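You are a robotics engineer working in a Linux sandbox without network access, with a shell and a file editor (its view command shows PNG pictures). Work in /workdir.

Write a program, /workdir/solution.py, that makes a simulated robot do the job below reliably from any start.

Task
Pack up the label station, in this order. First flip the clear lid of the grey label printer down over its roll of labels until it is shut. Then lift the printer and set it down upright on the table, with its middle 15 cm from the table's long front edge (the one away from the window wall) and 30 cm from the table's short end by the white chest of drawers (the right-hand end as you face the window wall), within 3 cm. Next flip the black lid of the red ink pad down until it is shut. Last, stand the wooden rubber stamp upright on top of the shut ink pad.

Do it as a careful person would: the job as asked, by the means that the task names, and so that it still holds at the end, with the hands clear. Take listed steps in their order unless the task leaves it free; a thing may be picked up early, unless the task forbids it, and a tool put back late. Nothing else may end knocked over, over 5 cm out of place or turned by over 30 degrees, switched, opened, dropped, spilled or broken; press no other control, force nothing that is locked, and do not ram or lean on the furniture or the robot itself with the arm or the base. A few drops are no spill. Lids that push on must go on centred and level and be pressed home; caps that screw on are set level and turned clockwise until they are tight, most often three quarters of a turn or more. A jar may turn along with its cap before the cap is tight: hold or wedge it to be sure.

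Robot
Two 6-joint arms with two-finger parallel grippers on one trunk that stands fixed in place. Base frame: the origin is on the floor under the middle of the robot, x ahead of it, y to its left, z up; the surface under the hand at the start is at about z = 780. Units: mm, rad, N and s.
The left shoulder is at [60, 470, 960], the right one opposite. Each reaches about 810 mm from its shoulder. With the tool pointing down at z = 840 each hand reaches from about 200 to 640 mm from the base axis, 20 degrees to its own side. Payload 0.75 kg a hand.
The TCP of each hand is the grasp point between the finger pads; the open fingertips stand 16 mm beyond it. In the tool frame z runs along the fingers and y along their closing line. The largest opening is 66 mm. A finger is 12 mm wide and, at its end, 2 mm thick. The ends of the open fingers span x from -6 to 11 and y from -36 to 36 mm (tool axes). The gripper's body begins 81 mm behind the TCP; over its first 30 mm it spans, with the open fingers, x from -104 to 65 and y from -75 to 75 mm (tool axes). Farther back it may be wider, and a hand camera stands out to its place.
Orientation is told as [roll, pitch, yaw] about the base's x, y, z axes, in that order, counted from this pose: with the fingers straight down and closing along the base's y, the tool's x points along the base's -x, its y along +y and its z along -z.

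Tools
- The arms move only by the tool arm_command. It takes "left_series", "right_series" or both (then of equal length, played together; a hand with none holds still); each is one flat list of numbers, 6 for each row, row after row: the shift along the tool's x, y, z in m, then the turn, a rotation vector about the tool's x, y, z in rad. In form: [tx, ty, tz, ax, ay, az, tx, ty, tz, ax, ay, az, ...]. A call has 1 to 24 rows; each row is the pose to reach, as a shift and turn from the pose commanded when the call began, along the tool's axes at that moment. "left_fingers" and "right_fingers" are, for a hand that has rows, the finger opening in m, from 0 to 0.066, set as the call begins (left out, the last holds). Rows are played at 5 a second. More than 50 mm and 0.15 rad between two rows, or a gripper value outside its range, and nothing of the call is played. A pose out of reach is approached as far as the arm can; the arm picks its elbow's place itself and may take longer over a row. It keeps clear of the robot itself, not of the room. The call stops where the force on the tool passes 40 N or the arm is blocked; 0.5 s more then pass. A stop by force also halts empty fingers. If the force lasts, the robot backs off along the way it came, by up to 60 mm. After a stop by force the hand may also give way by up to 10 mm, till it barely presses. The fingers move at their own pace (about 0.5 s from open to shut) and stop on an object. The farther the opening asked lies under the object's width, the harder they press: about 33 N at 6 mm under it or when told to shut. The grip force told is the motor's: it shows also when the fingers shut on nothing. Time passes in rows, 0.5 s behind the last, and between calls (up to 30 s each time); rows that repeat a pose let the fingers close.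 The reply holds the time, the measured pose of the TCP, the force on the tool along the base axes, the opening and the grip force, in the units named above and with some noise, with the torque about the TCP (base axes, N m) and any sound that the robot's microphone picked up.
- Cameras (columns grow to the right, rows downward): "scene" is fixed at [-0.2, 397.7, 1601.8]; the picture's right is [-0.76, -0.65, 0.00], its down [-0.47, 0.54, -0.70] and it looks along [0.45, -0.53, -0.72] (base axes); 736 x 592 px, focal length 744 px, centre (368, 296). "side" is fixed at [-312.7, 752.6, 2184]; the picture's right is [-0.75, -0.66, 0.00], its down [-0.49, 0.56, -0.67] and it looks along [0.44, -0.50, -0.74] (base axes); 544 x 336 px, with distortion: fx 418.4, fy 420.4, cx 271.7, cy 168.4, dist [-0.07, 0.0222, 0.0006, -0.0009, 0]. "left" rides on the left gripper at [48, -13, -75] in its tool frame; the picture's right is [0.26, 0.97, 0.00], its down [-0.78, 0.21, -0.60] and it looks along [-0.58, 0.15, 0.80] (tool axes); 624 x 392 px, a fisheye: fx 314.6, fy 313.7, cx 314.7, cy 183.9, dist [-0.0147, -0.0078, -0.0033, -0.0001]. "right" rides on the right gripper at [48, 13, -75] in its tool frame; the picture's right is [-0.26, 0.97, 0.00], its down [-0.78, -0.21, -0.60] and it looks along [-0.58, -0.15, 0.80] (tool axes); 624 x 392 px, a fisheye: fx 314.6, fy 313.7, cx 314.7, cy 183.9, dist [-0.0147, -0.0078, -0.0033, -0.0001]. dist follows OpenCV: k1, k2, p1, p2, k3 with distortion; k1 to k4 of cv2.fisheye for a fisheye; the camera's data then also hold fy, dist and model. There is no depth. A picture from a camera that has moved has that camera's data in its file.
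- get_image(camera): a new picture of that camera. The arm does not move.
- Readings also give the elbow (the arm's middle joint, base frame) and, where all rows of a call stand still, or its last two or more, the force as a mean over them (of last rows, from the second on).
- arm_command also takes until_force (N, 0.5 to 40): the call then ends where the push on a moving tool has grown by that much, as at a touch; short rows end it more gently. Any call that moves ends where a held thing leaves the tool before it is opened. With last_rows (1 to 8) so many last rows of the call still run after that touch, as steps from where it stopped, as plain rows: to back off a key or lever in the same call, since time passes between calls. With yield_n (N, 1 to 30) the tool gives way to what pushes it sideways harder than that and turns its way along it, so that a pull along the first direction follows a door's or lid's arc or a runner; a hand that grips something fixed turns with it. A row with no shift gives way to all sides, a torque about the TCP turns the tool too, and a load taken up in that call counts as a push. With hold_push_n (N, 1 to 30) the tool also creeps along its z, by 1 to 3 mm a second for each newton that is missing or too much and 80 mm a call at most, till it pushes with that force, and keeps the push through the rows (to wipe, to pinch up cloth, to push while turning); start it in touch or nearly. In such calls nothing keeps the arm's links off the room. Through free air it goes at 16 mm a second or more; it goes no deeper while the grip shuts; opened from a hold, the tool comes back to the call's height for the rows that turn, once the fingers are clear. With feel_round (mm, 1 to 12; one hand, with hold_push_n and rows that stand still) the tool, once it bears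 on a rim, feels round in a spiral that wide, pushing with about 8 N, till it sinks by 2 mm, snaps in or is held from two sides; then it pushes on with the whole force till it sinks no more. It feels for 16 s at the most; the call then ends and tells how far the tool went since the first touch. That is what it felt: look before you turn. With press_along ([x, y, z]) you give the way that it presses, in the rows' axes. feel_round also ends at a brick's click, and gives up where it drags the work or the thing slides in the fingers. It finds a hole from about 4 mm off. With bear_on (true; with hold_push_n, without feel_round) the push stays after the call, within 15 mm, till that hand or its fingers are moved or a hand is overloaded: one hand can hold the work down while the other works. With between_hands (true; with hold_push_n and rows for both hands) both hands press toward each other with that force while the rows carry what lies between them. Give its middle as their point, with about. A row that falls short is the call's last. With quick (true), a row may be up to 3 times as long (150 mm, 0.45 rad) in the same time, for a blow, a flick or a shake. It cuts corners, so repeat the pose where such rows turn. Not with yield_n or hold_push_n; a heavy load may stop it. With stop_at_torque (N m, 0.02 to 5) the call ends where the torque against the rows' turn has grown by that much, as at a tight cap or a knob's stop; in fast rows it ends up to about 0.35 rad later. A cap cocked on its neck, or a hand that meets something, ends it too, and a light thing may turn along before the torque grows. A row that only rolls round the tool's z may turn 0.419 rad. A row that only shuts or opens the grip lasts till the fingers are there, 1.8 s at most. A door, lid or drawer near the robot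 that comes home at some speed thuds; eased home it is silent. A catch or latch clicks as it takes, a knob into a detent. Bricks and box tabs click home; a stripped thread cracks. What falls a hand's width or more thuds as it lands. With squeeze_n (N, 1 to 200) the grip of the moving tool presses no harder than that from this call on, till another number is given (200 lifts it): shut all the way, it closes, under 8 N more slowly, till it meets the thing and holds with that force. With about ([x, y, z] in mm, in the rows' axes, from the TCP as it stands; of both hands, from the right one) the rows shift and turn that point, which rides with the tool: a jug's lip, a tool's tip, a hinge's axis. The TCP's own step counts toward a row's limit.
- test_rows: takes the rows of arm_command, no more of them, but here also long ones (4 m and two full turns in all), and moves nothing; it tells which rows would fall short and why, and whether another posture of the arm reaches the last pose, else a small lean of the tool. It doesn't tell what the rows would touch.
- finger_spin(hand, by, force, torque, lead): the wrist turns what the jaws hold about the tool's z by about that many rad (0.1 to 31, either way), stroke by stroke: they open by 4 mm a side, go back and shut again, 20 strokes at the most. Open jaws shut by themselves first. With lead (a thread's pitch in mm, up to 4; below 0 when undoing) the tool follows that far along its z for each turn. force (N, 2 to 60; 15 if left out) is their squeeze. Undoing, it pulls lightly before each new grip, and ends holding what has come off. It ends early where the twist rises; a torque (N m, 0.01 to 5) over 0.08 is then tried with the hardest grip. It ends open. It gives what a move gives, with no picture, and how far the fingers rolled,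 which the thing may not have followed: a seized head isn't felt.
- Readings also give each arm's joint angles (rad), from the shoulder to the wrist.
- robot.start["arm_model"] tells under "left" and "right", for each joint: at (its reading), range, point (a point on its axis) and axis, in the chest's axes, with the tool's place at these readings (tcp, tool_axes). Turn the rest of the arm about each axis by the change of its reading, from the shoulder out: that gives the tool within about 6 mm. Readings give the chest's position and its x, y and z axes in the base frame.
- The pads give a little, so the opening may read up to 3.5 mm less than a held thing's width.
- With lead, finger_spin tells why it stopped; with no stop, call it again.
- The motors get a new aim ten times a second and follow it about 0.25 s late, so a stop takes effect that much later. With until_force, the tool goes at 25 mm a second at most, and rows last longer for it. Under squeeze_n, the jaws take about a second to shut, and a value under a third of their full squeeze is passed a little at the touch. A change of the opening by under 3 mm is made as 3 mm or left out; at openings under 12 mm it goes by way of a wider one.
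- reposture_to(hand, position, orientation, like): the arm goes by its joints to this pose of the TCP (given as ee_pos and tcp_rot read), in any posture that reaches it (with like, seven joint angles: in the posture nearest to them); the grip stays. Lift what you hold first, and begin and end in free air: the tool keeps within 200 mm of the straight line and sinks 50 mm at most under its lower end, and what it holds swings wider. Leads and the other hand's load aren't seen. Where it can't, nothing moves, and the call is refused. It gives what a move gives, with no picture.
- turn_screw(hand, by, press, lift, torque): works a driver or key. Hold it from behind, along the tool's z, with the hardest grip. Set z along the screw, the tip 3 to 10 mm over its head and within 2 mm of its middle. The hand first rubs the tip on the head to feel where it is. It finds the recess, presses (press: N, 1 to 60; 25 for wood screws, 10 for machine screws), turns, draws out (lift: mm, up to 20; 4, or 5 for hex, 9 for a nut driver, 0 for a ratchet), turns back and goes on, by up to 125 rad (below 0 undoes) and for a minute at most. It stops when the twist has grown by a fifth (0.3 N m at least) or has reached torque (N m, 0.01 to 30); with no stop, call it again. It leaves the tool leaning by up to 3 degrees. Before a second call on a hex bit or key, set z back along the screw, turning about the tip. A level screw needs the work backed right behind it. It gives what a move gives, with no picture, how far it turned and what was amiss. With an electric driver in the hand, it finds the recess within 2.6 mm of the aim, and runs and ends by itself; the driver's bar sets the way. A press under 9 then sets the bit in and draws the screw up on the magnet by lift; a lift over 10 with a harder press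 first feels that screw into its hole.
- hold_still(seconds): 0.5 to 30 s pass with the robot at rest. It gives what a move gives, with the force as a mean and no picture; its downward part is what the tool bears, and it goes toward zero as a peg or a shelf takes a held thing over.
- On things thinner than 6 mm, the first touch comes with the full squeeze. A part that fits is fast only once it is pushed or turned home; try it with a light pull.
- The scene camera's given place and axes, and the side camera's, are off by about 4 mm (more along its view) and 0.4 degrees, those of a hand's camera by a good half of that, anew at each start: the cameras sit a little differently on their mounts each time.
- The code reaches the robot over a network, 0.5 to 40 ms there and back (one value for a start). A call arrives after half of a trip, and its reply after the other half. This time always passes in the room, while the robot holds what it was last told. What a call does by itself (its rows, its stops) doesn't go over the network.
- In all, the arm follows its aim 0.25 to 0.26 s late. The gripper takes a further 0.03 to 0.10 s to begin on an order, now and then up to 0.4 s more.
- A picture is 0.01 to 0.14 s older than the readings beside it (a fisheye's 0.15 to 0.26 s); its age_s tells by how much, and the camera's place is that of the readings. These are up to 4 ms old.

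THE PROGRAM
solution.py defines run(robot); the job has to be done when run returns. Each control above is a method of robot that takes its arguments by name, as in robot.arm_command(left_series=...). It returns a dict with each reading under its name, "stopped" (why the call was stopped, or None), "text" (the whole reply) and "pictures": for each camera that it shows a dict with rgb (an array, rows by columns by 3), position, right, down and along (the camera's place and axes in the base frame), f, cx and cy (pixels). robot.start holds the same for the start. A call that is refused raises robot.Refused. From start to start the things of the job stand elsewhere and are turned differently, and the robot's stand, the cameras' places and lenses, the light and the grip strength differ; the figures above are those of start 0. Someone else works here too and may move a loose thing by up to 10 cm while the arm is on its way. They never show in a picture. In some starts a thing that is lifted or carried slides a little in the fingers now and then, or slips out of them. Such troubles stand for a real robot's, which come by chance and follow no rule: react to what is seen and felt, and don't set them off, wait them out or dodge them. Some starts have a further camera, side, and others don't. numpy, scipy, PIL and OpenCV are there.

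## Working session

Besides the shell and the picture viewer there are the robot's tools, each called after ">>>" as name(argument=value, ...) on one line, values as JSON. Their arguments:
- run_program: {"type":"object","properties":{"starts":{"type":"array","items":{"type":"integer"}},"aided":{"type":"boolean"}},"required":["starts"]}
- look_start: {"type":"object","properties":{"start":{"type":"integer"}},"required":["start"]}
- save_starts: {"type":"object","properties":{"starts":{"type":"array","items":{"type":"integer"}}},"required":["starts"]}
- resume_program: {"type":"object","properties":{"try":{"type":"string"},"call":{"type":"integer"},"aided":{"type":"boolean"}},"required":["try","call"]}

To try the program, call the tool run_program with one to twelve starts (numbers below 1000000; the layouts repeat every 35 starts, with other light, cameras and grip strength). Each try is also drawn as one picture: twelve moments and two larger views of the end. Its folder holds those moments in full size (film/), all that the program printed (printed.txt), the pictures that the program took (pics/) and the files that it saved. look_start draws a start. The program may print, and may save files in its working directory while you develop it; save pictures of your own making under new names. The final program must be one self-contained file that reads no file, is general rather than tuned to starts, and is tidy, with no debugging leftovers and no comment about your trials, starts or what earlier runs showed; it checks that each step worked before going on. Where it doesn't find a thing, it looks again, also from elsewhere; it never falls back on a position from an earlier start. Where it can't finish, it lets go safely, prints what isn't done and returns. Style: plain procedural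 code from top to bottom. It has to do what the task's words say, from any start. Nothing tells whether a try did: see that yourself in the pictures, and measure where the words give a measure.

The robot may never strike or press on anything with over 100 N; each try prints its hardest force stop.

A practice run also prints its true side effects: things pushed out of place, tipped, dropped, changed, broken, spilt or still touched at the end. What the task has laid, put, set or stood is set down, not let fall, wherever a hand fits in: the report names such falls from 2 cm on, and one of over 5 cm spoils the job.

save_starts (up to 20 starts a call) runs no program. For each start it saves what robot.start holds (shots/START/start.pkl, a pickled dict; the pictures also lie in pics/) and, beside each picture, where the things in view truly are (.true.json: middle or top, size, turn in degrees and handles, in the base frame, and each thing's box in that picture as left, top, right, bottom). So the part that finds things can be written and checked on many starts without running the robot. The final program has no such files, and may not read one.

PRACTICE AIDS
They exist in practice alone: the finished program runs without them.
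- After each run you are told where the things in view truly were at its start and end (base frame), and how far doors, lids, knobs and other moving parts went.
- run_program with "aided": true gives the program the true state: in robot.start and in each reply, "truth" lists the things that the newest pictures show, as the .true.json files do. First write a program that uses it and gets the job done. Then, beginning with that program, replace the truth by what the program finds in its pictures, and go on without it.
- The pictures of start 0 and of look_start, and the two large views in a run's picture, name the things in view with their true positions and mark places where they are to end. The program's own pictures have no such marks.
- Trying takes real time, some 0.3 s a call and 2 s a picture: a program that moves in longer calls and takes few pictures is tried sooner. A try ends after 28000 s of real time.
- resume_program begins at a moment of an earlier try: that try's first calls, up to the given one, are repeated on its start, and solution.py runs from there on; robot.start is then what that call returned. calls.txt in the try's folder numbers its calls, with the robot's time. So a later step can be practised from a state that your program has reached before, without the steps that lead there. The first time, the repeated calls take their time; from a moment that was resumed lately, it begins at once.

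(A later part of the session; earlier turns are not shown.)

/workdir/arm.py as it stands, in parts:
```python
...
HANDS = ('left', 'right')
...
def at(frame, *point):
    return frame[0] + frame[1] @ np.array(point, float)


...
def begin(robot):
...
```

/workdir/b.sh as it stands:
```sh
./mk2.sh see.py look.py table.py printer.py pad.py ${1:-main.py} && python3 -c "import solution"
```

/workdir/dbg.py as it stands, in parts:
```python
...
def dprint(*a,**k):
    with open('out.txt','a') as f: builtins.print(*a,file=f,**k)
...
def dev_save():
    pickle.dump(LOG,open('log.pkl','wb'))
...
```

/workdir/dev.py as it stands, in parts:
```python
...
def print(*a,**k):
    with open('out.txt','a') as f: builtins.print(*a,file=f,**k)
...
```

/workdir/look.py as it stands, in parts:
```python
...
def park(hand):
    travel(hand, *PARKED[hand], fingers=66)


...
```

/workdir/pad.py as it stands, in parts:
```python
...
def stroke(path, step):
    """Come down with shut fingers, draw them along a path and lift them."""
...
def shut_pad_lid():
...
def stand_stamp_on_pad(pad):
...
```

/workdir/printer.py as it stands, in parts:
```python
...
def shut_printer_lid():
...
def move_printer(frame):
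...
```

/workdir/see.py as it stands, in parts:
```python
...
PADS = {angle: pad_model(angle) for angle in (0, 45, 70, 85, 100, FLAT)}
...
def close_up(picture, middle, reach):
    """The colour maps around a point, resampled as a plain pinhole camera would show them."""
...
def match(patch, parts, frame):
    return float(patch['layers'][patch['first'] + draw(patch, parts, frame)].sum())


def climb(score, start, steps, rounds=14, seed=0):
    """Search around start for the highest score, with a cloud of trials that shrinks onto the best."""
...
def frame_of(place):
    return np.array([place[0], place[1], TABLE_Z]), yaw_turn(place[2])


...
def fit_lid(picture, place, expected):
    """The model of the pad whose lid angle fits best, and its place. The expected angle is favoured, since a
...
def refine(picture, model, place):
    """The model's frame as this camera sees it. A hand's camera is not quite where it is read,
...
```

```bash
cd /workdir && cat head.txt arm.py look.py
```

```text
"""Pack up the label station: shut the printer's lid, carry the printer to its place,
shut the ink pad's lid and stand the stamp on it. Lengths are in mm."""

import numpy as np
import cv2
from scipy.spatial.transform import Rotation

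HANDS = ('left', 'right')
TABLE_Z = 780.0
UP = np.array([0.0, 0.0, 1.0])
LEVEL = np.array([1.0, 1.0, 0.0])
STATE = {}


class Unfinished(Exception):
    """A step cannot be completed."""


# ---------------------------------------------------------------- geometry
# A pose or frame is a pair (point, axes) in the base frame; a hand's point is between its fingertips.

def turn(vector):
    return Rotation.from_rotvec(vector).as_matrix()


def turn_between(a, b):
    return Rotation.from_matrix(b @ a.T).as_rotvec()


def yaw_turn(degrees):
    return turn([0, 0, np.radians(degrees)])


def azimuth(v):
    return np.degrees(np.arctan2(v[1], v[0]))


def heading(frame):
    return azimuth(frame[1][:, 0])


def unit(v):
    return v / np.linalg.norm(v)


def apart(a, b):
    """The level distance between two points."""
    return np.linalg.norm((a - b)[:2])


def at(frame, *point):
    return frame[0] + frame[1] @ np.array(point, float)


def at_height(point, height):
    return np.array([point[0], point[1], TABLE_Z + height])


def aim(az, pitch):
    """Tool axes with the fingers toward az, pitched down by so many degrees, and closing level."""
    ahead, y, _ = yaw_turn(az).T
    z = ahead * np.cos(np.radians(pitch)) - UP * np.sin(np.radians(pitch))
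    return np.c_[np.cross(y, z), y, z]


def between(a, b, step, swing=0.13):
    """Poses from a (left out) to b, at most step mm and swing rad apart."""
    w = turn_between(a[1], b[1])
    n = max(1, int(np.ceil(max(np.linalg.norm(b[0] - a[0]) / step, np.linalg.norm(w) / swing))))
    return [(a[0] + (b[0] - a[0]) * k / n, turn(w * k / n) @ a[1]) for k in range(1, n + 1)]


# ---------------------------------------------------------------- arm kinematics

JOINTS = [0, 1, 3, 4, 5, 6]
TOOL_DOWN = np.diag([-1.0, 1.0, -1.0])
TIP = 16.0
WRIST = 216.0
MOST_STRETCH = 595.0
STIFFNESS = np.array([150.0, 140.0, 240.0, 75.0, 80.0, 60.0])
ZERO_DOUBT = np.radians([1.4, 0.5, 0.5, 2.5, 2.5, 3.5])


def forward(hand, q):
    """Fingertip point, tool axes, Jacobian at the fingertips and a point on each joint's axis."""
    m = STATE['model'][hand]
    R, t = np.eye(3), STATE['chest']
    points, axes = [], []
    for i, angle in zip(JOINTS, q):
        a, p = unit(np.array(m['axis'][i])), np.array(m['point'][i])
        points.append(R @ p + t)
        axes.append(R @ a)
        step = turn(a * (angle - m['at'][i]))
        t = t + R @ (p - step @ p)
        R = R @ step
    u, _, vt = np.linalg.svd(R @ np.array(m['tool_axes']).T)
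    tool = u @ vt
    tip = R @ np.array(m['tcp']) + t + TIP * tool[:, 2]
    points, axes = np.array(points), np.array(axes)
    return tip, tool, np.vstack([np.cross(axes, tip - points).T / 1000, axes.T]), points


def inverse(hand, tip, tool, q):
    """The joint angles near q that come closest to a pose without straightening the elbow."""
    arm = shoulder_to_wrist(hand, tip, tool)
    tip = tip - unit(arm) * max(0, np.linalg.norm(arm) - MOST_STRETCH)
    low, high = np.array(STATE['model'][hand]['range'])[JOINTS].T
    weight = np.array([1, 1, 1, 0.3, 0.3, 0.3])
    for _ in range(80):
        p, R, J, _ = forward(hand, q)
        miss = np.r_[(tip - p) / 1000, turn_between(R, tool)] * weight
        if np.abs(miss).max() < 2e-5:
            break
        J = J * weight[:, None]
        d = np.linalg.solve(J.T @ J + 1e-5 * np.eye(6), J.T @ miss)
        q = np.clip(q + d * min(1, 0.2 / np.abs(d).max()), low, high)
    return q


def shoulder(hand):
    return np.array(STATE['model'][hand]['point'][1]) + STATE['chest']


def shoulder_to_wrist(hand, tip, tool):
    return tip - WRIST * tool[:, 2] - shoulder(hand)


def stretch(hand, tip, tool):
    return np.linalg.norm(shoulder_to_wrist(hand, tip, tool))


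def outward(hand, point):
    return azimuth(point - shoulder(hand))


def steepest(hand, tip, az, most=88, least=35, limit=540):
    """The steepest pitch toward az that reaches a point without stretching the arm too far."""
    return next((p for p in range(most, least, -1) if stretch(hand, tip, aim(az, p)) < limit), least)


# ---------------------------------------------------------------- moving the soft arms

def note(reply):
    """Keep the readings and the sounds of a reply."""
    if 'time' in reply:
        STATE['reading'] = reply
    STATE['heard'] += ' '.join(line for line in reply.get('text', '').split('\n') if line.startswith('heard'))
    dev_reply(reply)  # DEV
    return reply


def read_joints(hand):
    return np.array(STATE['reading'][hand + '_joint angles'])[JOINTS]


def read_pose(hand):
    r = STATE['reading']
    tool = Rotation.from_euler('xyz', r[hand + '_tcp_rot']).as_matrix() @ TOOL_DOWN
    return np.array(r[hand + '_ee_pos']) + TIP * tool[:, 2], tool


def joints(hand):
    """The joint angles, corrected for what the hand's camera has shown of their zeros."""
    return read_joints(hand) + STATE[hand]['zero']


def measured(hand):
    return forward(hand, joints(hand))[:2]


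def planned(hand):
    return forward(hand, STATE[hand]['q'])[:2]


def shortfall(hand):
    return planned(hand)[0] - measured(hand)[0]


def opening(hand):
    return STATE['reading'][hand + '_grip_width']


def restart_plan(hand):
    STATE[hand].update(command=read_pose(hand), q=joints(hand), way=np.zeros(6), load=np.zeros(3), trim=np.zeros(6))


def play(hand, rows, fingers):
    """Send commanded fingertip poses; returns why they were stopped, if they were."""
    for first in range(0, len(rows), 24):
        p, R = STATE[hand]['command']
        tcp = p - TIP * R[:, 2]
        call = {hand + '_series': [float(v) for t, T in rows[first:first + 24] for v in np.r_[
            R.T @ (t - TIP * T[:, 2] - tcp) / 1000, Rotation.from_matrix(R.T @ T).as_rotvec()]]}
        if fingers is not None:
            call[hand + '_fingers'] = fingers / 1000
        reply = note(STATE['robot'].arm_command(**call))
        if reply['stopped'] or 'out of reach' in reply['text']:
            restart_plan(hand)
            return reply['stopped'] or 'out of reach'
        STATE[hand]['command'] = rows[first:first + 24][-1]
    return None


def command_for(hand, q, way):
    """The pose to command so that the joints come to rest at q despite sag, load and friction."""
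    arm = STATE[hand]
    _, tool, J, points = forward(hand, q)
    lever = apart(points[4] + 100 * tool[:, 2], points[0])
    sag = np.array([0, 5.8e-5 * lever - 0.005, 0.0058, 0, 0, 0]) + J[:3].T @ arm['load'] / STIFFNESS
    friction = np.array([0.001, 3.7e-5 * lever, 0.0072, 0.002, 0.003, 0.003])
    return forward(hand, q - arm['zero'] - sag + friction * way - arm['trim'])[:2]


def by_turns(hand, before, q, way):
    """Commands that drive shoulder and elbow one after the other, the rising one first.
    Near full stretch their friction together would read as a force that stops the arm."""
    rising, sinking = (1, 2) if way[1] < 0 else (2, 1)
    stages = np.linspace(before, q, 2 + int(abs(q[1] - before[1]) / 0.014))
    rise, sink = way.copy(), way.copy()
    rise[sinking], sink[rising] = -0.4, 0.4
    commands = []
    for a, b in zip(stages, stages[1:]):
        commands += [command_for(hand, np.where(np.arange(6) == sinking, a, b), rise)] * 2
        commands += [command_for(hand, b, sink)] * 2
    return commands


def move(hand, poses, step=40, push=0.0, fingers=None, hold=0):
    """Take the fingertips through poses, at step mm a row. push is the upward force expected on the hand."""
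    arm = STATE[hand]
    line = [planned(hand)]
    for pose in poses:
        line += between(line[-1], pose, step)
    rows = [arm['command']]
    for pose, load in zip(line[1:], np.linspace(arm['load'], push * UP, len(line))[1:]):
        before, q = arm['q'], inverse(hand, *pose, arm['q'])
        way = np.clip(arm['way'] + (q - before) / 0.001, -1, 1)
        arm.update(q=q, way=way, load=load)
        strained = way[1] * way[2] < -0.5 and stretch(hand, *pose) > 568
        for command in by_turns(hand, before, q, way) if strained else [command_for(hand, q, way)]:
            rows += between(rows[-1], command, 45, 0.145)
    return play(hand, rows[1:] + rows[-1:] * hold, fingers)


def settle(hand, pose, step=20, push=0.0, fingers=None, within=1.5):
    """Move to a pose and take out what the soft joints leave of the way."""
    stopped = move(hand, [pose], step, push, fingers, hold=1)
    for _ in range(3):
        if stopped or np.linalg.norm(shortfall(hand)) < within:
            break
        _, tool, J, _ = forward(hand, joints(hand))
        J = J * np.array([1, 1, 1, 0.15, 0.15, 0.15])[:, None]
        miss = np.r_[shortfall(hand) / 1000, 0.15 * turn_between(tool, planned(hand)[1])]
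        STATE[hand]['trim'] -= 0.8 * np.linalg.solve(J.T @ J + 1e-4 * np.eye(6), J.T @ miss)
        stopped = move(hand, [pose], push=push, hold=1)
    return stopped


def set_fingers(hand, width):
    move(hand, [planned(hand)], push=STATE[hand]['load'][2], fingers=width, hold=4)


def travel(hand, tip, tool, fingers=None):
    """Go up, across above everything that stands on the work area and down to a pose, and come to rest there."""
    STATE[hand]['trim'] = np.zeros(6)
    for _ in range(3):
        here, held = planned(hand)
        top = STATE['clear height'] if apart(here, tip) > 60 else 0
        path = [(at_height(p, max(p[2] - TABLE_Z, top)), R) for p, R in ((here, held), (tip, tool))]
        if not move(hand, path + [(tip, tool)], fingers=fingers, hold=2):
            return
    raise Unfinished(f'the {hand} arm is stopped on its way')


def begin(robot):
    robot.start.setdefault('arm_model', pickle.loads(MODEL))  # DEV
    STATE.update(robot=robot, reading=robot.start, heard='', model=robot.start['arm_model'],
                 chest=np.array(robot.start['chest position'], float))
    STATE['fixed cameras'] = [camera for camera in ('scene', 'side') if camera in robot.start['pictures']]
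    STATE['clear height'] = 220
    dev_reply(robot.start)  # DEV
    for hand in HANDS:
        STATE[hand] = {'zero': np.zeros(6), 'doubt': np.diag(ZERO_DOUBT ** 2), 'seen': [],
                       'mount': np.zeros(3), 'mount fit': 0.2}
        restart_plan(hand)


# ---------------------------------------------------------------- finding the things

PARKED = {'left': (np.array([330.0, 480.0, 1040.0]), aim(0, 82)),
          'right': (np.array([330.0, -440.0, 1040.0]), aim(0, 82))}
TOUR = {'left': ((330, 380), (480, 330), (330, 200), (480, 150), (400, 20)),
        'right': ((420, -140), (400, -10), (420, -290))}
FINGER_EDGES = np.array([[(12.6, 43, -20), (8.8, 33, 0), (-1.5, 33, 0), (-3.8, 33, -26)],
                         [(-6.6, -33, -26), (-1.3, -33, 0), (8.6, -33, 0), (13.7, -38, -20)]])


def park(hand):
    travel(hand, *PARKED[hand], fingers=66)


def learn_mount(hand, picture):
    """Where the open fingers show in a hand's picture tells how its camera is shifted on its mount."""
    edges = FINGER_EDGES if hand == 'right' else FINGER_EDGES[:, ::-1] * [1, -1, 1]
    tip, tool = measured(hand)
    points = tip + np.linspace(edges[:, :-1], edges[:, 1:], 12).reshape(12, -1, 3) @ tool.T
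    along = np.diff(pixels(picture, points), axis=0)[1:]
    outside = along[..., ::-1] * [-1, 1] / np.linalg.norm(along, axis=-1, keepdims=True)
    light = np.log(cv2.GaussianBlur(picture['rgb'].astype(np.float32).mean(axis=2), (0, 0), 1.0) + 6)

    def contrast(shift, width):
        where = pixels(picture, points[1:-1] - tool @ shift)
        step = sample(light, where + width * outside) - sample(light, where - width * outside)
        return np.clip(step, -0.3, 0.5).mean() - 0.0002 * shift @ shift
    shift, _ = climb(lambda s: contrast(s, 3), np.zeros(3), (2.5, 2, 2.5), 10)
    shift, fit = climb(lambda s: contrast(s, 1.2), shift, (0.6, 0.6, 0.6), 8)
    dprint('  mount', hand, fmt(shift, 4, 1), '%.2f' % fit)  # DEV
    if fit > STATE[hand]['mount fit']:
        STATE[hand].update({'mount': shift, 'mount fit': fit})


def take_picture(camera):
    picture = dict(note(STATE['robot'].get_image(camera=camera))['pictures'][camera])
    if camera in HANDS:
        (read_tip, read_tool), (tip, tool) = forward(camera, read_joints(camera))[:2], measured(camera)
        R = tool @ read_tool.T
        picture.update({k: R @ picture[k] for k in ('right', 'down', 'along')},
                       position=tip + R @ (picture['position'] - read_tip))
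        if opening(camera) > 65:
            learn_mount(camera, picture)
        picture['position'] = picture['position'] + tool @ STATE[camera]['mount']
    return read_colours(picture, camera)


def joint_effect(hand, point):
    """How a point that rides with the hand shifts and turns for each rad of each joint."""
    tip, _, J, _ = forward(hand, joints(hand))
    return np.vstack([1000 * J[:3] + np.cross(J[3:].T, point - tip).T, J[3:]])


def learn_zeros(hand, picture, model, frame, yaw):
    """Things stand flat on the table, so any lean or height that a hand's camera sees in them is an error in
    the zeros of its joints. Corrects the zeros and the frames seen earlier; returns this frame as it then is."""
    arm, middle = STATE[hand], middle_of(model)
    centre = at(frame, *middle)
    H = joint_effect(hand, centre)[[3, 4, 5, 2]]
    error = np.r_[turn_between(frame[1], yaw_turn(heading(frame) if yaw is None else yaw)),
                  TABLE_Z + middle[2] - centre[2]]
    noise = np.r_[np.radians([model['lean'], model['lean'], 90 if yaw is None else 1.5]), 3.5]
    doubt = arm['doubt'] + np.diag(0.1 * ZERO_DOUBT) ** 2
    gain = doubt @ H.T @ np.linalg.inv(H @ doubt @ H.T + np.diag(noise ** 2))
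    change = gain @ error
    centre, camera = (p + joint_effect(hand, p)[:3] @ change for p in (centre, picture['position']))
    arm.update(zero=arm['zero'] + change, q=arm['q'] + change, doubt=doubt - gain @ H @ doubt)
    for (origin, axes), effect in arm['seen']:
        origin += effect[:3] @ change * LEVEL
        axes[:] = turn(effect[5] @ change * UP) @ axes
    centre = camera + (centre - camera) * (TABLE_Z + middle[2] - camera[2]) / (centre - camera)[2]
    axes = yaw_turn(azimuth(turn(H[:3] @ change) @ frame[1][:, 0]))
    return centre - axes @ middle, axes


def sight(camera, model, near=None, yaw=None):
    """The frame of a thing in a new picture, or None if it isn't clearly there.
    yaw is its heading as a fixed camera saw it, if that is how it was found."""
    picture = take_picture(camera)
    frame, model = locate(picture, model, near) if picture else (None, model)
    if frame is None or camera not in HANDS:
        return frame
    STATE['lid angle'] = model.get('lid')
    unmoved = yaw is not None and apart(frame[0], near[0]) < 45 and abs((heading(frame) - yaw + 180) % 360 - 180) < 12
    if model['lean']:
        frame = learn_zeros(camera, picture, model, frame, yaw if unmoved else None)
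    STATE[camera]['seen'].append((frame, joint_effect(camera, frame[0])))
    dprint('    ->', fmt(frame[0][:2]), '%.0f' % heading(frame))  # DEV
    return frame


def view_of(hand, point, back, height):
    """A pose a little short of a point, as seen from the shoulder, from which the hand's camera shows it."""
    az = outward(hand, point)
    tip = at_height(point - back * yaw_turn(az)[:, 0], height)
    return tip, aim(az, steepest(hand, tip, az, 84))


def guesses(hand, model, last):
    """Places to try for a thing, each with its heading if a fixed camera saw it: where it last was, what the
    fixed cameras show, also with the arms out of their way, and what the hand sees on a tour over the table."""
    yield last, None
    for arms_aside in (False, True):
        if arms_aside:
            park('left')
            park('right')
        for camera in STATE['fixed cameras']:
            frame = sight(camera, model)
            yield frame, frame and heading(frame)
    for x, y in TOUR[hand]:
        travel(hand, *view_of(hand, np.array([x, y, TABLE_Z]), 110, 240), fingers=66)
        yield sight(hand, model), None


def look_at(hand, model, viewpoint, last=None):
    """Bring a hand's camera to a thing until it is seen where it is expected."""
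    for frame, yaw in guesses(hand, model, last):
        for _ in range(4):
            if frame is None:
                break
            travel(hand, *viewpoint(frame), fingers=66)
            expected, frame, yaw = frame, sight(hand, model, frame, yaw), None
            if frame and apart(frame[0], expected[0]) < 12:
                return frame
    raise Unfinished(f'the {model["name"]} is not found')
```

```bash
cd /workdir && cat see.py table.py
```

```text
# ---------------------------------------------------------------- seeing

PATCH = 160


def box(x, y, z):
    return np.array([[a, b, c] for a in x for b in y for c in z], float)


def rings(middle, *radii_and_heights):
    return np.array([[middle[0] + r * np.cos(a), middle[1] + r * np.sin(a), z]
                     for r, z in radii_and_heights for a in np.arange(16) * np.pi / 8])


def pad_model(lid_angle):
    lid = (box((-54, 54), (-35.5, 37), (9.5, 15.5)) - PAD_HINGE) @ turn([-np.radians(lid_angle), 0, 0]).T + PAD_HINGE
    parts = [('black', box((-54, 54), (-34, 34), (1, 8))), ('red', box((-50, 50), (-31, 31), (11,))), ('black', lid)]
    if lid_angle == 0:
        return dict(name='ink pad', lid=0, parts=parts[::2], mark=('black', (0, 0, 15), 30), reach=105, lean=None,
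                    around=[('not black', box((-72, 72), (-52, 52), (0, 15)))])
    return dict(name='ink pad', lid=lid_angle, parts=parts, mark=('red', (0, 0, 11), 20), reach=125, lean=1.5, around=[])


# A model lists convex coloured parts in the thing's own frame, whose origin is on the table;
# its mark is the colour, place and size of the spot by which it is first picked out;
# lean is how many degrees its lean may be misjudged, or None if its outline does not show it.
PAD_HINGE = np.array([0.0, 37.0, 8.0])
FLAT = 178
PRINTER = dict(name='label printer', mark=('green', (-48, -40, 80), 8), reach=85, lean=1.5, around=[], parts=[
    ('navy', box((-25.5, -10), (-24, 23.5), (76,))),
    ('green', rings((-48, -40), (10.5, 76), (10.5, 80.5))),
    ('red', box((-58.5, -36.5), (33.5, 46.5), (76, 83.5))),
    ('green', box((-20, -0.5), (-56, -35.5), (76, 86))),
    ('green', box((-22, -17), (-56, -35.5), (76, 100)))])
STAMP = dict(name='rubber stamp', mark=('orange', (0, 0, 35), 12), reach=75, lean=2.5,
             around=[('not orange', rings((0, 0), (42, 0), (42, 18), (24, 80)))], parts=[
    ('orange', box((-31, 31), (-14, 14), (4, 15))),
    ('orange', rings((0, 0), (8, 15), (6.5, 37.5))),
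    ('orange', rings((0, 0), (6.5, 37.5), (14, 55), (15.5, 62), (13.5, 70), (6, 76), (1, 78)))])
PADS = {angle: pad_model(angle) for angle in (0, 45, 70, 85, 100, FLAT)}
OPEN_PAD, SHUT_PAD = dict(PADS[100], expected=100), PADS[0]
ANY_PAD = dict(PADS[100], lean=None, otherwise=SHUT_PAD)
PAD_HEIGHT = 15.0
STAMP_ON_PAD = dict(STAMP, name='stamp on the ink pad', mark=('orange', (0, 0, 35 + PAD_HEIGHT), 12),
                    around=[('black', rings((0, 0), (34, PAD_HEIGHT)))],
                    parts=[(colour, corners + PAD_HEIGHT * UP) for colour, corners in STAMP['parts']])


def pixels(picture, points):
    """Where points of the base frame show in a picture."""
    d = (points - picture['position']) @ np.array([picture['right'], picture['down'], picture['along']]).T
    flat = d[..., :2] / np.maximum(d[..., 2:], 1e-3)
    r = np.linalg.norm(flat, axis=-1, keepdims=True) + 1e-9
    k = picture.get('dist')
    if picture.get('model') == 'fisheye':
        a = np.arctan(r)
        flat = flat * a / r * np.polyval(np.r_[k[::-1], 1], a * a)
    elif k is not None:
        flat = flat * np.polyval([k[4], k[1], k[0], 1], np.minimum(r * r, 2))
    return flat * [picture['f'], picture.get('fy', picture['f'])] + [picture['cx'], picture['cy']]


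def sample(layer, where):
    where = np.clip(where, -10, 2000).astype(np.float32)
    return cv2.remap(layer, where[..., 0], where[..., 1], cv2.INTER_LINEAR)


def plane(xs, ys, z):
    return np.stack(np.broadcast_arrays(xs[:, None], ys[None, :], z), axis=-1)


def unhidden(picture, camera):
    """Ones where the picture is not covered by the robot's own arms or fingers."""
    mask = np.ones(picture['rgb'].shape[:2], np.float32)
    if camera in HANDS:
        mask[:] = np.hypot(*(np.indices(mask.shape) - np.array([picture['cy'], picture['cx']])[:, None, None])) < 315
        for outline in FINGER_OUTLINES:
            outline = np.array(outline)
            cv2.fillPoly(mask, [outline if camera == 'right' else outline * [-1, 1] + [629, 0]], 0)
    return mask


FINGER_OUTLINES = ([(218, 130), (236, 165), (206, 392), (0, 392), (0, 235), (90, 215)],
                   [(402, 84), (500, 98), (624, 132), (624, 392), (505, 392), (404, 125)])


def ramp(value, middle, width):
    return np.clip((value - middle) / width, -1, 1)


def read_colours(picture, camera):
    """Adds maps from -1 to 1 of how much each pixel has each colour, judged against the wood near it."""
    R, G, B = np.log(cv2.GaussianBlur(picture['rgb'].astype(np.float32), (0, 0), 0.7) + 6).transpose(2, 0, 1)
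    tone = np.stack([R - G, R - B, (R + G + B) / 3], axis=-1)
    free = unhidden(picture, camera)
    table = pixels(picture, plane(np.arange(300, 620, 4.), np.arange(-520, 520, 4.), TABLE_Z))
    spots = sample(tone, table)[sample(free, table) > 0.99]
    spots = spots[(np.abs(spots[:, 0] - 0.05) < 0.2) & (np.abs(spots[:, 1] - 0.25) < 0.4) & (spots[:, 2] > 3.5)]
    if len(spots) < 50:
        return None
    usual = near = np.median(spots[spots[:, 1] >= np.percentile(spots[:, 1], 30)], axis=0)
    wide = lambda layer: cv2.blur(cv2.blur(layer, (61, 61)), (61, 61))
    for _ in range(2):
        redder, warmer, lighter = (tone - near).transpose(2, 0, 1)
        black = np.clip(-warmer / 0.28, -0.5, 1) - lighter / 0.8 - 1.1
        wood = (free * (black < -0.2) * (np.abs(redder) < 0.11) * (np.abs(warmer + 0.05) < 0.23)).astype(np.float32)
        near = (wide(tone * wood[..., None]) + 0.02 * usual) / (wide(wood)[..., None] + 0.02)
    redder, warmer, lighter = (tone - near).transpose(2, 0, 1)
    black = np.clip(-warmer / 0.28, -0.5, 1) - lighter / 0.8 - 1.1
    red = ramp(redder, 0.5, 0.15)
    colours = {
        'red': red,
        'green': ramp(G - np.maximum(R, B), 0.15, 0.1),
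        'orange': np.minimum.reduce([ramp(redder + warmer, 0.27, 0.12), ramp(warmer - redder, 0, 0.06), -red]),
        'black': np.minimum.reduce([ramp(black, 0, 0.3), ramp(warmer - redder, -0.48, 0.08), -red]),
        'navy': np.minimum.reduce([ramp(black, 0.4, 0.4), -ramp(redder, 0.1, 0.1), -ramp(G - B, 0.15, 0.1)]),
        'wood': 2 * wood - 1}
    colours['not black'] = -colours['black']
    colours['not orange'] = -colours['orange']
    return dict(picture, camera=camera, free=free, tone=tone,
                colours={c: (m * free).astype(np.float32) for c, m in colours.items()})


def close_up(picture, middle, reach):
    """The colour maps around a point, resampled as a plain pinhole camera would show them."""
    along = middle - picture['position']
    right = unit(np.cross(picture['down'], along))
    axes = np.array([right, unit(np.cross(along, right)), unit(along)])
    f = PATCH / 2 * np.linalg.norm(along) / reach
    grid = (np.arange(PATCH) - PATCH / 2) / f
    where = pixels(picture, picture['position'] + plane(grid, grid, 1.0).swapaxes(0, 1) @ axes)
    layers = np.stack([np.zeros((PATCH, PATCH))] + [sample(m, where) for m in picture['colours'].values()], axis=-1)
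    return dict(position=picture['position'], axes=axes, f=f, layers=layers.astype(np.float32).ravel(), where=where,
                labels={c: k for k, c in enumerate(picture['colours'], 1)}, first=np.arange(PATCH ** 2) * layers.shape[-1])


def draw(patch, parts, frame):
    labels = np.zeros((PATCH, PATCH), np.uint8)
    to_camera, origin = patch['axes'] @ frame[1], patch['axes'] @ (frame[0] - patch['position'])
    for colour, corners in parts:
        d = corners @ to_camera.T + origin
        flat = (d[:, :2] / np.maximum(d[:, 2:], 10) * patch['f'] + PATCH / 2) * 16
        cv2.fillConvexPoly(labels, cv2.convexHull(flat.astype(np.int32)), patch['labels'][colour], shift=4)
    return labels.ravel()


def match(patch, parts, frame):
    return float(patch['layers'][patch['first'] + draw(patch, parts, frame)].sum())


def climb(score, start, steps, rounds=14, seed=0):
    """Search around start for the highest score, with a cloud of trials that shrinks onto the best."""
    rng = np.random.default_rng(seed)
    mean, spread = np.array(start, float), np.diag(np.array(steps, float) ** 2)
    for _ in range(rounds):
        trials = rng.multivariate_normal(mean, spread, 8 * len(mean) + 6)
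        best = trials[np.argsort([-score(t) for t in trials])[:len(mean) + 2]]
        spread = 0.55 * spread + 0.45 * (best - mean).T @ (best - mean) / len(best) * 0.8
        mean = best.mean(axis=0)
    return mean, score(mean)


def frame_of(place):
    return np.array([place[0], place[1], TABLE_Z]), yaw_turn(place[2])


def middle_of(model):
    return np.mean([corners.mean(axis=0) for _, corners in model['parts']], axis=0)


def candidates(picture, model, near):
    """The points of the work area that look most like the model's mark."""
    colour, point, size = model['mark']
    spots = plane(np.arange(170, 680, 3.0), np.arange(-480, 560, 3.0), TABLE_Z + point[2])
    seen = np.maximum(sample(picture['colours'][colour], pixels(picture, spots)), 0)
    spot = cv2.GaussianBlur(seen, (0, 0), size / 3) - cv2.GaussianBlur(seen, (0, 0), size * 0.6)
    peaks = (spot == cv2.dilate(spot, np.ones((7, 7)))) & (spot > 0.02)
    if near is not None:
        peaks &= np.linalg.norm((spots - near[0] - near[1] @ point)[..., :2], axis=-1) < 140
    return spots[peaks][np.argsort(-spot[peaks])[:5]]


def quality(patch, model, frame):
    """Mean agreement of a model's colours with the picture; hidden parts count as none."""
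    parts = model['around'] + model['parts']
    labels = draw(patch, parts, frame)
    values = patch['layers'][patch['first'] + labels]
    shares = [(values[labels == k].sum(), (labels == k).sum()) for k in {patch['labels'][c] for c, _ in parts}]
    weights = np.sqrt([n for _, n in shares])
    return float(sum(v / max(n, 1) * w for (v, n), w in zip(shares, weights)) / max(weights.sum(), 1))


def find(picture, model, near=None):
    """The best place (x, y, yaw) for a model on the table, and how well it fits there."""
    parts, mark = model['parts'], np.array(model['mark'][1], float)
    trials = []
    for spot in candidates(picture, model, near):
        patch = close_up(picture, spot, model['reach'] + 50)
        size = 0.8 * model['mark'][2]
        for yaw in range(-180, 180, 15):
            around = [np.r_[(spot - yaw_turn(yaw) @ (mark + [0, shift, 0]))[:2], yaw] for shift in (-size, 0, size)]
            trials.append(max(((quality(patch, model, frame_of(p)), p, patch) for p in around), key=lambda t: t[0]))
    found = []
    for _, place, patch in sorted(trials, key=lambda t: -t[0])[:5]:
        place, _ = climb(lambda p: match(patch, parts, frame_of(p)), place, (6, 6, 6), 9)
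        found.append((quality(patch, model, frame_of(place)), place))
    fit, place = max(found, key=lambda t: t[0], default=(-1, None))
    return place, fit


def fit_lid(picture, place, expected):
    """The model of the pad whose lid angle fits best, and its place. The expected angle is favoured, since a
    shadow can pass for a lid."""
    patch = close_up(picture, frame_of(place)[0], 150)
    favour = lambda pad: 1.25 if pad['lid'] == expected else 1
    fits = [(pad, *climb(lambda p: match(patch, pad['parts'], frame_of(p)), place + [0, 0, flip], (8, 8, 5), 9))
            for pad in PADS.values() for flip in ((0, 180) if pad['lid'] else (0,))]
    likely = [fit[:2] for fit in sorted(fits, key=lambda fit: -favour(fit[0]) * fit[2])[:3]]
    return max(likely, key=lambda fit: favour(fit[0]) * match(patch, fit[0]['parts'], refine(picture, *fit)[0]))


def refine(picture, model, place):
    """The model's frame as this camera sees it. A hand's camera is not quite where it is read,
    so for it the frame may also lean and stand off the table."""
    parts = model['parts']
    middle = middle_of(model)
    origin, axes = frame_of(place)
    centre = origin + axes @ middle
    ray = (centre - picture['position']) / (centre - picture['position'])[2]
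    patch = close_up(picture, centre, model['reach'])
    free = 6 if picture['camera'] in HANDS and model['lean'] else 3

    def frame(v):
        v = np.r_[v, 0, 0, 0]
        R = turn(np.radians([v[4], v[5], 0])) @ yaw_turn(place[2] + v[2])
        return centre + [v[0], v[1], 0] + v[3] * ray - R @ middle, R
    doubt = np.array([np.inf, np.inf, np.inf, 12, 3.5, 3.5])[:free]
    v, _ = climb(lambda v: match(patch, parts, frame(v)) - 5 * np.sum((v / doubt) ** 2),
                 np.zeros(free), (2, 2, 2, 6, 2.5, 2.5)[:free], 4 * free)
    return frame(v), quality(patch, model, frame(v))


def locate(picture, model, near):
    """The frame of a thing in a picture and the model that fits it; None for the frame if it isn't clearly there."""
    by_hand = picture['camera'] in HANDS
    place, fit = find(picture, model, near)
    if fit > 0.15:
        form = model
        if by_hand and 'lid' in model:
            form, place = fit_lid(picture, place, model.get('expected'))
        form = dict(form, lean=model['lean'] and form['lean'])
        frame, fit = refine(picture, form, place)
        dev_sight(picture['camera'], picture, form, frame, fit)  # DEV
        if fit > (0.4 if by_hand else 0.25) and frame[1][2, 2] > np.cos(np.radians(13)):
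            return frame, form
    else: dprint('  sight', picture['camera'], dev_name(model), 'none %.2f' % fit); dev_log('none', picture)  # DEV
    return locate(picture, model['otherwise'], near) if 'otherwise' in model else (None, model)


# ---------------------------------------------------------------- the table's corner

FROM_FRONT_EDGE = 150.0
FROM_RIGHT_END = 300.0
PRINTER_MIDDLE = 5.0  # along its x: between the middles with and without the label tray
TABLE_TURNS = [yaw_turn(yaw) for yaw in np.arange(-6, 6.1, 0.5)]


def edge_profile(picture, start, out, along):
    """For each mm from a spot on the table in a direction: how clearly a straight edge runs across there."""
    grid = plane(np.arange(-5, 345, 1.0), np.arange(-110, 130, 2.0), 0)
    where = pixels(picture, start + grid @ np.array([out, along, UP]))
    tone = cv2.blur(sample(picture['tone'], where) * [4, 2, 1], (13, 9))
    seen = cv2.erode(np.floor(sample(picture['free'], where)), np.ones((21, 13)))[5:-5]
    step = np.linalg.norm(tone[10:] - tone[:-10], axis=-1)
    step = step / np.maximum(cv2.dilate(step, np.ones((21, 1))), 0.3)
    return (step * seen).sum(axis=1) / np.maximum(seen.sum(axis=1), 30)


def first_edge(picture, spot, axis):
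    """The profiles, one for each trial turn of the table, up to the first clear edge against an axis."""
    profiles = np.array([edge_profile(picture, spot, -R[:, axis], R[:, 1 - axis]) for R in TABLE_TURNS])
    clear = profiles.max(axis=0) > 0.7
    return profiles[:, :clear.argmax() + 18] if clear.any() else None


def fit_corner(picture, spot):
    """The frame of the table's front right corner, from the first edges outward of a spot on the table."""
    front = first_edge(picture, spot, 0)
    if front is None:
        return None
    inner = spot + [160 - front.shape[1], 0, 0]
    end = first_edge(picture, inner, 1)
    if end is None:
        return None
    best = np.argmax(front.max(axis=1) * end.max(axis=1))
    R = TABLE_TURNS[best]
    DEVI[:] = front[best].max(), end[best].max()  # DEV
    return R @ [spot @ R[:, 0] - front[best].argmax(), inner @ R[:, 1] - end[best].argmax(), TABLE_Z], R


def find_printer_goal():
    """Where the printer's frame belongs, once two looks at the table's corner agree on it."""
    goals = []
    for x, y, az in ((430, -350, -100), (405, -385, -104), (455, -330, -108), (385, -345, -96), (440, -410, -100)):
        travel('right', np.array([x, y, TABLE_Z + 240]), aim(az, 88), fingers=66)
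        picture = take_picture('right')
        dev_log('corner' + '2' * bool(goals), picture)  # DEV
        corner = picture and fit_corner(picture, np.array([x + 10, y - 30, TABLE_Z]))
        if corner:
            goal = at(corner, FROM_FRONT_EDGE - PRINTER_MIDDLE, FROM_RIGHT_END, 0)
            dprint('  goal', fmt(goal), '%.1f' % heading(corner))  # DEV
            for earlier in goals:
                if apart(earlier, goal) < 12:
                    return (earlier + goal) / 2
            goals.append(goal)
    raise Unfinished('the edges of the table are not found')
DEVI = []  # DEV
```

```bash
cd /workdir && cat printer.py; cat e16.py; cat m_p.py m_h.py bx.sh mk2.sh oo.sh; cat dbg.py | head -80
```

```text
# ---------------------------------------------------------------- the printer
# Its frame has x running from the label tray to the hinge of the lid.

LID_HINGE = np.array([110.0, 0.0, 63.0])
PRINTER_WEIGHT = 8.5
TAB_PITCH = 79
LIFT = 42.0
MOST_ROLL = 21


def printer_view(frame, x, y, z, az=0):
    tip, az = at(frame, x, y, z), heading(frame) + az
    return tip, aim(az, steepest('right', tip, az, 84, 55, 548))


def sweep_pose(frame, x, y, z):
    """The fingers reach in from the printer's right, at an offset from the hinge."""
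    tip, az = at(frame, *(LID_HINGE + [x, y, z])), heading(frame) + 68
    return tip, aim(az, steepest('right', tip, az, 42, 15, 535))


def flip_printer_lid(frame):
    """Sweep the lid forward from behind and press on it; tells if the latch was heard to take."""
    on_lid = lambda z: (at(frame, *(LID_HINGE + [-88, -35, z])), frame[1] @ aim(55, 52))
    arc = [sweep_pose(frame, 40 * np.sin(a) - 84 * np.cos(a), -42, 40 * np.cos(a) + 84 * np.sin(a) + 5)
           for a in np.radians([100, 85, 70, 55, 40, 25, 10])]
    behind = [sweep_pose(frame, *p) for p in ((-20, -140, 115), (92, -115, 72), (92, -42, 72))]
    STATE['heard'] = ''
    if move('right', behind, fingers=0) or move('right', arc + [on_lid(52)], step=15):
        return False
    for z, push in ((42, 0), (38, 0), (36, 3), (36, 6), (36, 9), (36, 12), (36, 15)):
        if move('right', [on_lid(z)], step=6, push=push) or 'click' in STATE['heard']:
            break
    r1('click%d' % push, 'right', frame)  # DEV
    move('right', [on_lid(70)])
    return 'click' in STATE['heard']


def look_and_flip(frame):
    """Find the printer and flip its lid; returns its frame and whether the latch was heard."""
    STATE['clear height'] = 220
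    frame = look_at('right', PRINTER, lambda f: printer_view(f, -60, 0, 175), frame)
    frame = look_at('right', PRINTER, lambda f: printer_view(f, -65, -55, 165, 55), frame)
    latched = flip_printer_lid(frame)
    if latched:
        STATE['clear height'] = 150
    return frame, latched


def shut_printer_lid():
    frame = None
    for _ in range(3):
        frame, latched = look_and_flip(frame)
        if latched:
            return frame
    raise Unfinished("the printer's lid does not latch")


def tab_pose(frame, x, z):
    return at(frame, x, 1, z), frame[1] @ aim(0, TAB_PITCH)


def holds_tab():
    return 45 < opening('right') < 52


def pinch_tab(frame):
    """The printer is wider than the gripper opens; only the tab of its latched lid fits between the fingers.
    They narrow on the way down to keep off the latch beside it."""
    settle('right', tab_pose(frame, -2, 106), 10, fingers=58)
    if move('right', [tab_pose(frame, -2, 91)], 4, hold=1):
        return False
    r1('down', 'right', frame)  # DEV
    set_fingers('right', 52)
    move('right', [tab_pose(frame, -1.5, 85)], 2, hold=1)
    set_fingers('right', 0)
    r1('shut', 'right', frame)  # DEV
    return holds_tab()


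def holding_pose(frame, shift, roll):
    """The hand's pose when the pinched printer is shifted and tipped about its left bottom edge."""
    edge, R = at(frame, 0, 65, 0), turn(-np.radians(roll) * frame[1][:, 0])
    tip, tool = tab_pose(frame, -1.5, 85)
    return edge + shift + R @ (tip - edge), R @ tool


def held_at(frame):
    """The shift and the roll of the pinched printer."""
    tip, tool = planned('right')
    roll = -np.degrees(np.arcsin(tool[2, 1]))
    return tip - holding_pose(frame, 0 * UP, roll)[0], roll


def least_roll(frame, shift, shoulder_angle):
    """How far the printer must tip to be shifted without the shoulder rising above an angle."""
    low, high = 0, 45
    for _ in range(12):
        roll = (low + high) / 2
        if inverse('right', *holding_pose(frame, shift, roll), STATE['right']['q'])[1] < shoulder_angle:
            low = roll
        else:
            high = roll
    return low


def carry_printer(frame, goal):
    """Lift the pinched printer, take it toward the goal and set it down.
    Far out the shoulder can hold this load but not raise it. There it stays put while the elbow lifts and
    the wrist swings the printer inward, maybe only a part of the way; it lands on an edge and is eased flat.
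    Returns where the printer should then be, and whether it was held all the way."""
    far = apart(frame[0], shoulder('right')) > 465
    shoulder_angle = STATE['right']['q'][1] if far else -np.inf
    roll = lambda shift: least_roll(frame, shift, shoulder_angle)

    def shift_to(shift, step, push=-PRINTER_WEIGHT):
        here = held_at(frame)[0]
        stages = np.linspace(here, shift, 2 + int(np.linalg.norm(shift - here) / 8))[1:]
        return move('right', [holding_pose(frame, s, roll(s)) for s in stages], step, push)

    way = next(w for w in np.linspace(goal - frame[0], 0 * UP, 21) if roll(w) < MOST_ROLL)
    dprint('hop r %.0f way %s of %s roll %.0f' % (apart(frame[0], shoulder('right')), fmt(way), fmt(goal - frame[0]), roll(way)))  # DEV
    STATE['right']['way'][1] = 0
    stopped = shift_to(4 * UP, 1.5) or shift_to(LIFT * UP, 4) or shift_to(way + (LIFT - roll(way)) * UP, 8)
    r1('leg', 'right', frame, True)  # DEV
    if stopped:
        way = held_at(frame)[0] * LEVEL
    if holds_tab():
        shift_to(way + 6 * UP, 4)
    if holds_tab():
        shift_to(way - 2 * UP, 1.5, 0)
    if holds_tab():
        rolls = np.r_[np.arange(held_at(frame)[1], 0, -1.5), 0]
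        move('right', [holding_pose(frame, way - 2 * UP, r) for r in rolls], 4)
    r1('leg', 'right', frame, True)  # DEV
    return (frame[0] + way, frame[1]), holds_tab() and not stopped


def printer_hangs(frame):
    picture = take_picture('right')
    place, fit = find(picture, PRINTER, frame) if picture else (None, 0)
    if fit > 0.15: dprint('  hang %.2f %.0f' % (fit, refine(picture, PRINTER, place)[0][0][2] - TABLE_Z))  # DEV
    return fit > 0.15 and refine(picture, PRINTER, place)[0][0][2] > TABLE_Z + 13


def let_go_of_tab(frame):
    """Open the fingers and draw them up, leaning away from the latch, against which one of them can jam."""
    set_fingers('right', 58)
    tip, tool = planned('right')
    for lean in (10, 14, 18):
        leaning = tool @ turn([np.radians(lean), 0, 0])
        move('right', [(tip, tool), (tip + 2 * UP, tool @ turn([np.radians(lean / 2), 0, 0])), (tip + 4 * UP, leaning)], 4)
        move('right', [(at_height(tip, 125), leaning)], 8, hold=2)
        if not printer_hangs(frame):
            return


def move_printer(frame):
    goal = find_printer_goal()
    set_down = False
    for attempt in range(10):
        frame = look_at('right', PRINTER, lambda f: tab_pose(f, -22, 125), frame)
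        if set_down and apart(frame[0], goal) < 10 + attempt // 2:
            dprint('placed', fmt(frame[0] - goal))  # DEV
            return
        pinched = pinch_tab(frame)
        if pinched:
            frame, set_down = carry_printer(frame, goal)
        let_go_of_tab(frame)
        if not pinched:
            frame, _ = look_and_flip(frame)
    raise Unfinished('the printer does not get to its place')
exec(open('vt.py').read())
ims=[]
for pat in ('059_*','069_*','077_*','086_*'):
  for l in logs(pat):
    if l['hand']!='left' or l['tag']!='ink pad red': continue
    p=read_colours(l['pic'],'left')
    place,fit=find(p,OPEN_PAD,None)
    if place is None: continue
    patch = close_up(p, frame_of(place)[0], 150)
    o={}
    for a in (70,100,178):
        pad=PADS[a]
        pl,sc=max((climb(lambda q: match(patch, pad['parts'], frame_of(q)), place + [0, 0, flip], (8, 8, 5), 9) for flip in (0,180)),key=lambda t:t[1])
        fr,q=refine(p,pad,pl)
        o[a]=(sc,match(patch,pad['parts'],fr),q,fr)
    t=l['truth'].get('ink pad lid',{}).get('now')
    r=o[178][1]/o[100][1]
    if r>0.93: print(pat[:3],l['start'],t,'  '.join('%d: %4.0f %4.0f q%.2f'%(a,*v[:3]) for a,v in o.items()),'%.2f'%r,flush=True)
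    if r>0.98 and (t is None or t<150) and l['start'] not in (5011,5016) and len(ims)<4:
        ims.append(np.hstack([p['rgb'],colour_view(p)[:,100:500],cv2.resize(np.vstack([overlay(p,PADS[a],o[a][3]) for a in (100,178)]),(196,392))]))
cv2.imwrite('v/a.png',np.vstack(ims)[...,::-1])
def experiment():
    f=look_at('left', OPEN_PAD, pad_view)
    t=truth('ink pad'); 
    home=frame_of(np.r_[f[0][:2]+np.array(HOME[:2])-t['centre'][:2],HOME[2]]) if HOME else f
    for k in range(1):
        raise_pad_lid(f,home)
        f=look_at('left', ANY_PAD, pad_view, home)
        if STATE['last seen'] is not PADS[178]: break
HOME=(295,120,-148)
def run(robot):
    robot.start['pictures']={'scene':0}
    begin(robot); STATE['clear height']=150
    travel('left',*view_of('left', np.array([400, 330, TABLE_Z]), 55, 150),fingers=66); take_picture('left')
    travel('left',*PARKED['left'],fingers=66); take_picture('left')
    experiment()
./mk2.sh see.py look.py table.py printer.py pad.py m_h.py ${1:-m_p.py} && python3 -c "import solution"
#!/bin/bash
python3 - "$@" <<'P'
import pickle,sys
m=pickle.load(open('/workdir/shots/0/start.pkl','rb'))['arm_model']
s='MODEL=%r\n'%pickle.dumps(m)+open('/workdir/dbg.py').read()+open('/workdir/arm.py').read()
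for f in sys.argv[1:]: s+=open(f).read()
open('/workdir/solution.py','w').write(s)
P
#!/bin/bash
# oo.sh [run] [grep pattern]
n=$(ls -d runs/* | tail -1 | sed 's/runs.//; s/_.*//'); [ -n "$1" ] && [ "$1" != - ] && n=$(printf %03d $1)
for d in runs/${n}_*; do echo $d; grep -v "ik short" $d/out.txt | grep -E "${2:-.}" | cut -c1-${3:-170}; done
import pickle, builtins
import numpy as np
np.set_printoptions(precision=1,suppress=True,linewidth=200)
def dprint(*a,**k):
    with open('out.txt','a') as f: builtins.print(*a,file=f,**k)
def fmt(v,w=4,p=0): return ' '.join('%*.*f'%(w,p,x) for x in v)
def dev_reply(r):
    for t in r.get('truth',[]): STATE.setdefault('T',{})[t['name']]=t
    if 'time' not in r or r is STATE['robot'].start: return
    extra=[l for l in r.get('text','').split('\n') if not l.startswith(('left_','right_','time','chest','left joints','right joints','truth','stops so far'))]
    if extra: dprint('  >>',[l[:260] for l in extra])
def snap(c='scene'):
    return note(STATE['robot'].get_image(camera=c))
def truth(n): return STATE['T'][n]
def lag(hand):
    q = read_joints(hand)
    return q - inverse(hand, *STATE[hand]['command'], q)
def pose_text():
    T={t['name']:t for t in snap().get('truth',[])}
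    t=truth('label printer'); c=np.array(t['centre'])
    y=[T[n]['axis'] for n in ('printer lid','printer power switch') if n in T]
    x=-np.array(T['printer lid latch']['axis']) if 'printer lid latch' in T else None
    o=' P %s yaw %d tilt %d'%(fmt(c),t['yaw']+90,t['tilt'])
    if y and x is not None:
        y=np.array(y[0]); R=np.c_[x,y,np.cross(x,y)]
        o+=' FL,FR,RL,RR '+fmt([(c+R@[a,b,-40])[2]-780 for a,b in((-81,65),(-81,-65),(109,65),(109,-65))],3)
    return o
LOG=[]
def dev_log(tag,picture):
    LOG.append(dict(tag=tag,hand=picture['camera'],pic={k:v for k,v in picture.items() if k not in('colours','tone','free')},truth=dict(STATE.get('T',{})),width={h:opening(h) for h in HANDS},zero={h:STATE[h]['zero'].copy() for h in HANDS},q={h:read_joints(h) for h in HANDS}))
def dev_save():
    pickle.dump(LOG,open('log.pkl','wb'))
def dev_name(model):
    return {'green':'label printer','orange':'rubber stamp'}.get(model['mark'][0],'ink pad')
def dev_sight(camera,picture,model,frame,fit):
    n=dev_name(model); t=STATE.get('T',{}).get(n)
    dev_log(n+' '+model['mark'][0],picture)
    o='  t%3.0f %-5s %-7s q%.2f at %s yaw %4.0f lean %.1f'%(STATE['reading']['time'],camera,n.split()[1],fit,fmt(frame[0]),azimuth(frame[1][:,0]),np.degrees(np.arccos(min(1,frame[1][2,2]))))
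    if 'lid' in model: o+=' lid %d'%model['lid']
    if 'lid' in model and 'ink pad lid' in STATE.get('T',{}): o+='/%d'%STATE['T']['ink pad lid']['now']
    if t: o+=' | true %s yaw %d tilt %d'%(fmt(t['centre'][:2]),t['yaw']+90*(n=='label printer'),t['tilt'])
    if camera in HANDS: o+=' zero '+fmt(np.degrees(STATE[camera]['zero']),4,1)
    dprint(o)
def r1(tag,h='right',frame=None,pic=False):
    tip=measured(h)[0]
    if frame is not None: tip=frame[1].T@(tip-frame[0])
    r=STATE['reading']
    dprint('%-6s t%3.0f tip %s d%3.0f e%s F%s lag%s w%.1f g%.0f'%(tag,r['time'],fmt(tip),stretch(h,*measured(h)),fmt(-shortfall(h),3),fmt(r[h+'_ft_force'],3),fmt(1000*lag(h)[:3],3),r[h+'_grip_width'],r[h+'_gripper_force']),pose_text() if pic and 'T' in STATE else '')
def latch(tag):
    v=None
    for c in ('right','scene'):
        T={t['name']:t for t in snap(c).get('truth',[])}
        if 'printer lid latch' in T: v=T['printer lid latch']['now']; break
    t=truth('label printer'); tip=measured('right')[0]
    dprint('LATCH %-8s %s  P %s yaw %d tilt %d tip %s e %s w%.1f'%(tag,v,fmt(t['centre']),t['yaw']+90,t['tilt'],fmt(tip),fmt(-shortfall('right'),4,1),opening('right')))
def show(tag,frame):
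    if 'T' not in STATE: return dprint(tag,'tip',fmt(frame[1].T@(measured('left')[0]-frame[0])),'w',opening('left'))
    T={t['name']:t for t in snap('left').get('truth',[])}
    if 'ink pad' not in T or 'ink pad lid' not in T: T.update({t['name']:t for t in snap('scene').get('truth',[])})
    p,l=T.get('ink pad'),T.get('ink pad lid')
    r=STATE['reading']
    dprint(tag,'tip',fmt(frame[1].T@(measured('left')[0]-frame[0])),'F',fmt(r['left_ft_force'],3),'w',opening('left'),'g',r['left_gripper_force'],'pad',p and fmt(frame[1].T@(np.array(p['centre'])-frame[0])),p and (p['yaw'],p['tilt']),'lid',l and l['now'])
```

```bash
cd /workdir && python3 - <<'P'
s=open('see.py').read()
old=s[s.index('def fit_lid('):s.index('def refine(')]
new='''def fit_lid(picture, place, expected):
    """The model of the pad whose lid angle fits best, and its place. Since a shadow can pass for a lid,
    the expected angle wins a close contest, but its lean is then not trusted."""
    patch = close_up(picture, frame_of(place)[0], 150)
    favour = lambda pad: 1.25 if pad['lid'] == expected else 1
    fits = [(pad, *climb(lambda p: match(patch, pad['parts'], frame_of(p)), place + [0, 0, flip], (8, 8, 5), 9))
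            for pad in PADS.values() for flip in ((0, 180) if pad['lid'] else (0,))]
    likely = sorted(fits, key=lambda fit: -favour(fit[0]) * fit[2])[:3]
    fits = [(pad, place, match(patch, pad['parts'], refine(picture, pad, place)[0])) for pad, place, _ in likely]
    pad, place, score = max(fits, key=lambda fit: favour(fit[0]) * fit[2])
    return dict(pad, lean=pad['lean'] if score == max(fit[2] for fit in fits) else None), place


'''
open('see.py','w').write(s.replace(old,new))
P
cat > m_flat.py <<'P'


# ---------------------------------------------------------------- the job

def run(robot):
    global flip_pad_lid
    begin(robot)
    to_do = ["shut the printer's lid", 'put the printer in its place',
             "shut the ink pad's lid", 'stand the stamp on the ink pad']
    real = flip_pad_lid
    def fake(f):
        global flip_pad_lid
        flip_pad_lid = real
        stroke([at(f,0,y,z) for y,z in ((10,64),(70,64),(92,50))],8)
    flip_pad_lid = fake
    try:
        park('left')
        printer = shut_printer_lid()
        to_do.pop(0)
        move_printer(printer)
        to_do.pop(0)
        park('right')
        pad = shut_pad_lid()
        to_do.pop(0)
        stand_stamp_on_pad(pad)
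        print('The label station is packed up.')
    except (Unfinished, robot.Refused) as reason:
        print(f'Stopped because {reason}. Not done: {"; ".join(to_do)}.')
    for hand in HANDS:
        try:
            park(hand)
        except (Unfinished, robot.Refused) as reason:
            print(f'The {hand} hand is not drawn back because {reason}.')
    dprint('END', to_do); dev_save()  # DEV
P
./b.sh m_flat.py; ls runs | tail -14; cat chk.py
```

```text
085_start5016
086_start5040
086_start5041
086_start5042
086_start5044
086_start5047
086_start5049
087_start5042
087_start5043
087_start5046
087_start5047
087_start5053
087_start5063
087_start5065
import glob,re,sys,numpy as np
from lay import truth
for d in sorted(sum([glob.glob('runs/%s_*'%a) for a in sys.argv[1:]],[])):
    s=int(d.split('start')[1]); T=truth(s%35); o=[]; first={}
    L=open(d+'/out.txt').read().split('\n')
    for l in L:
        m=re.match(r'  t\s*(\d+) (\w+)\s+(\w+)\s+q(\S+) at\s+(\S+)\s+(\S+)',l)
        if m:
            n={'printer':'label printer','pad':'ink pad','stamp':'rubber stamp'}[m[3]]
            first.setdefault(n,[]).append((m[2],float(m[4]),np.array([float(m[5]),float(m[6])])))
        if 'stopped' in l or 'reach' in l: o.append(l[6:70])
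        if 'none' in l: o.append(' '.join(l.split()[1:]))
    for n,v in first.items():
        if n in T:
            e=[np.linalg.norm(p-T[n]['centre'][:2]) for c,q,p in v]
            o.append('%s %s'%(n.split()[1],' '.join('%s%.0f/%d'%(c[0],x,100*q) for (c,q,p),x in zip(v,e))))
    print(s,'hops',sum(l.startswith('hop') for l in L),'|',' | '.join(o))
```

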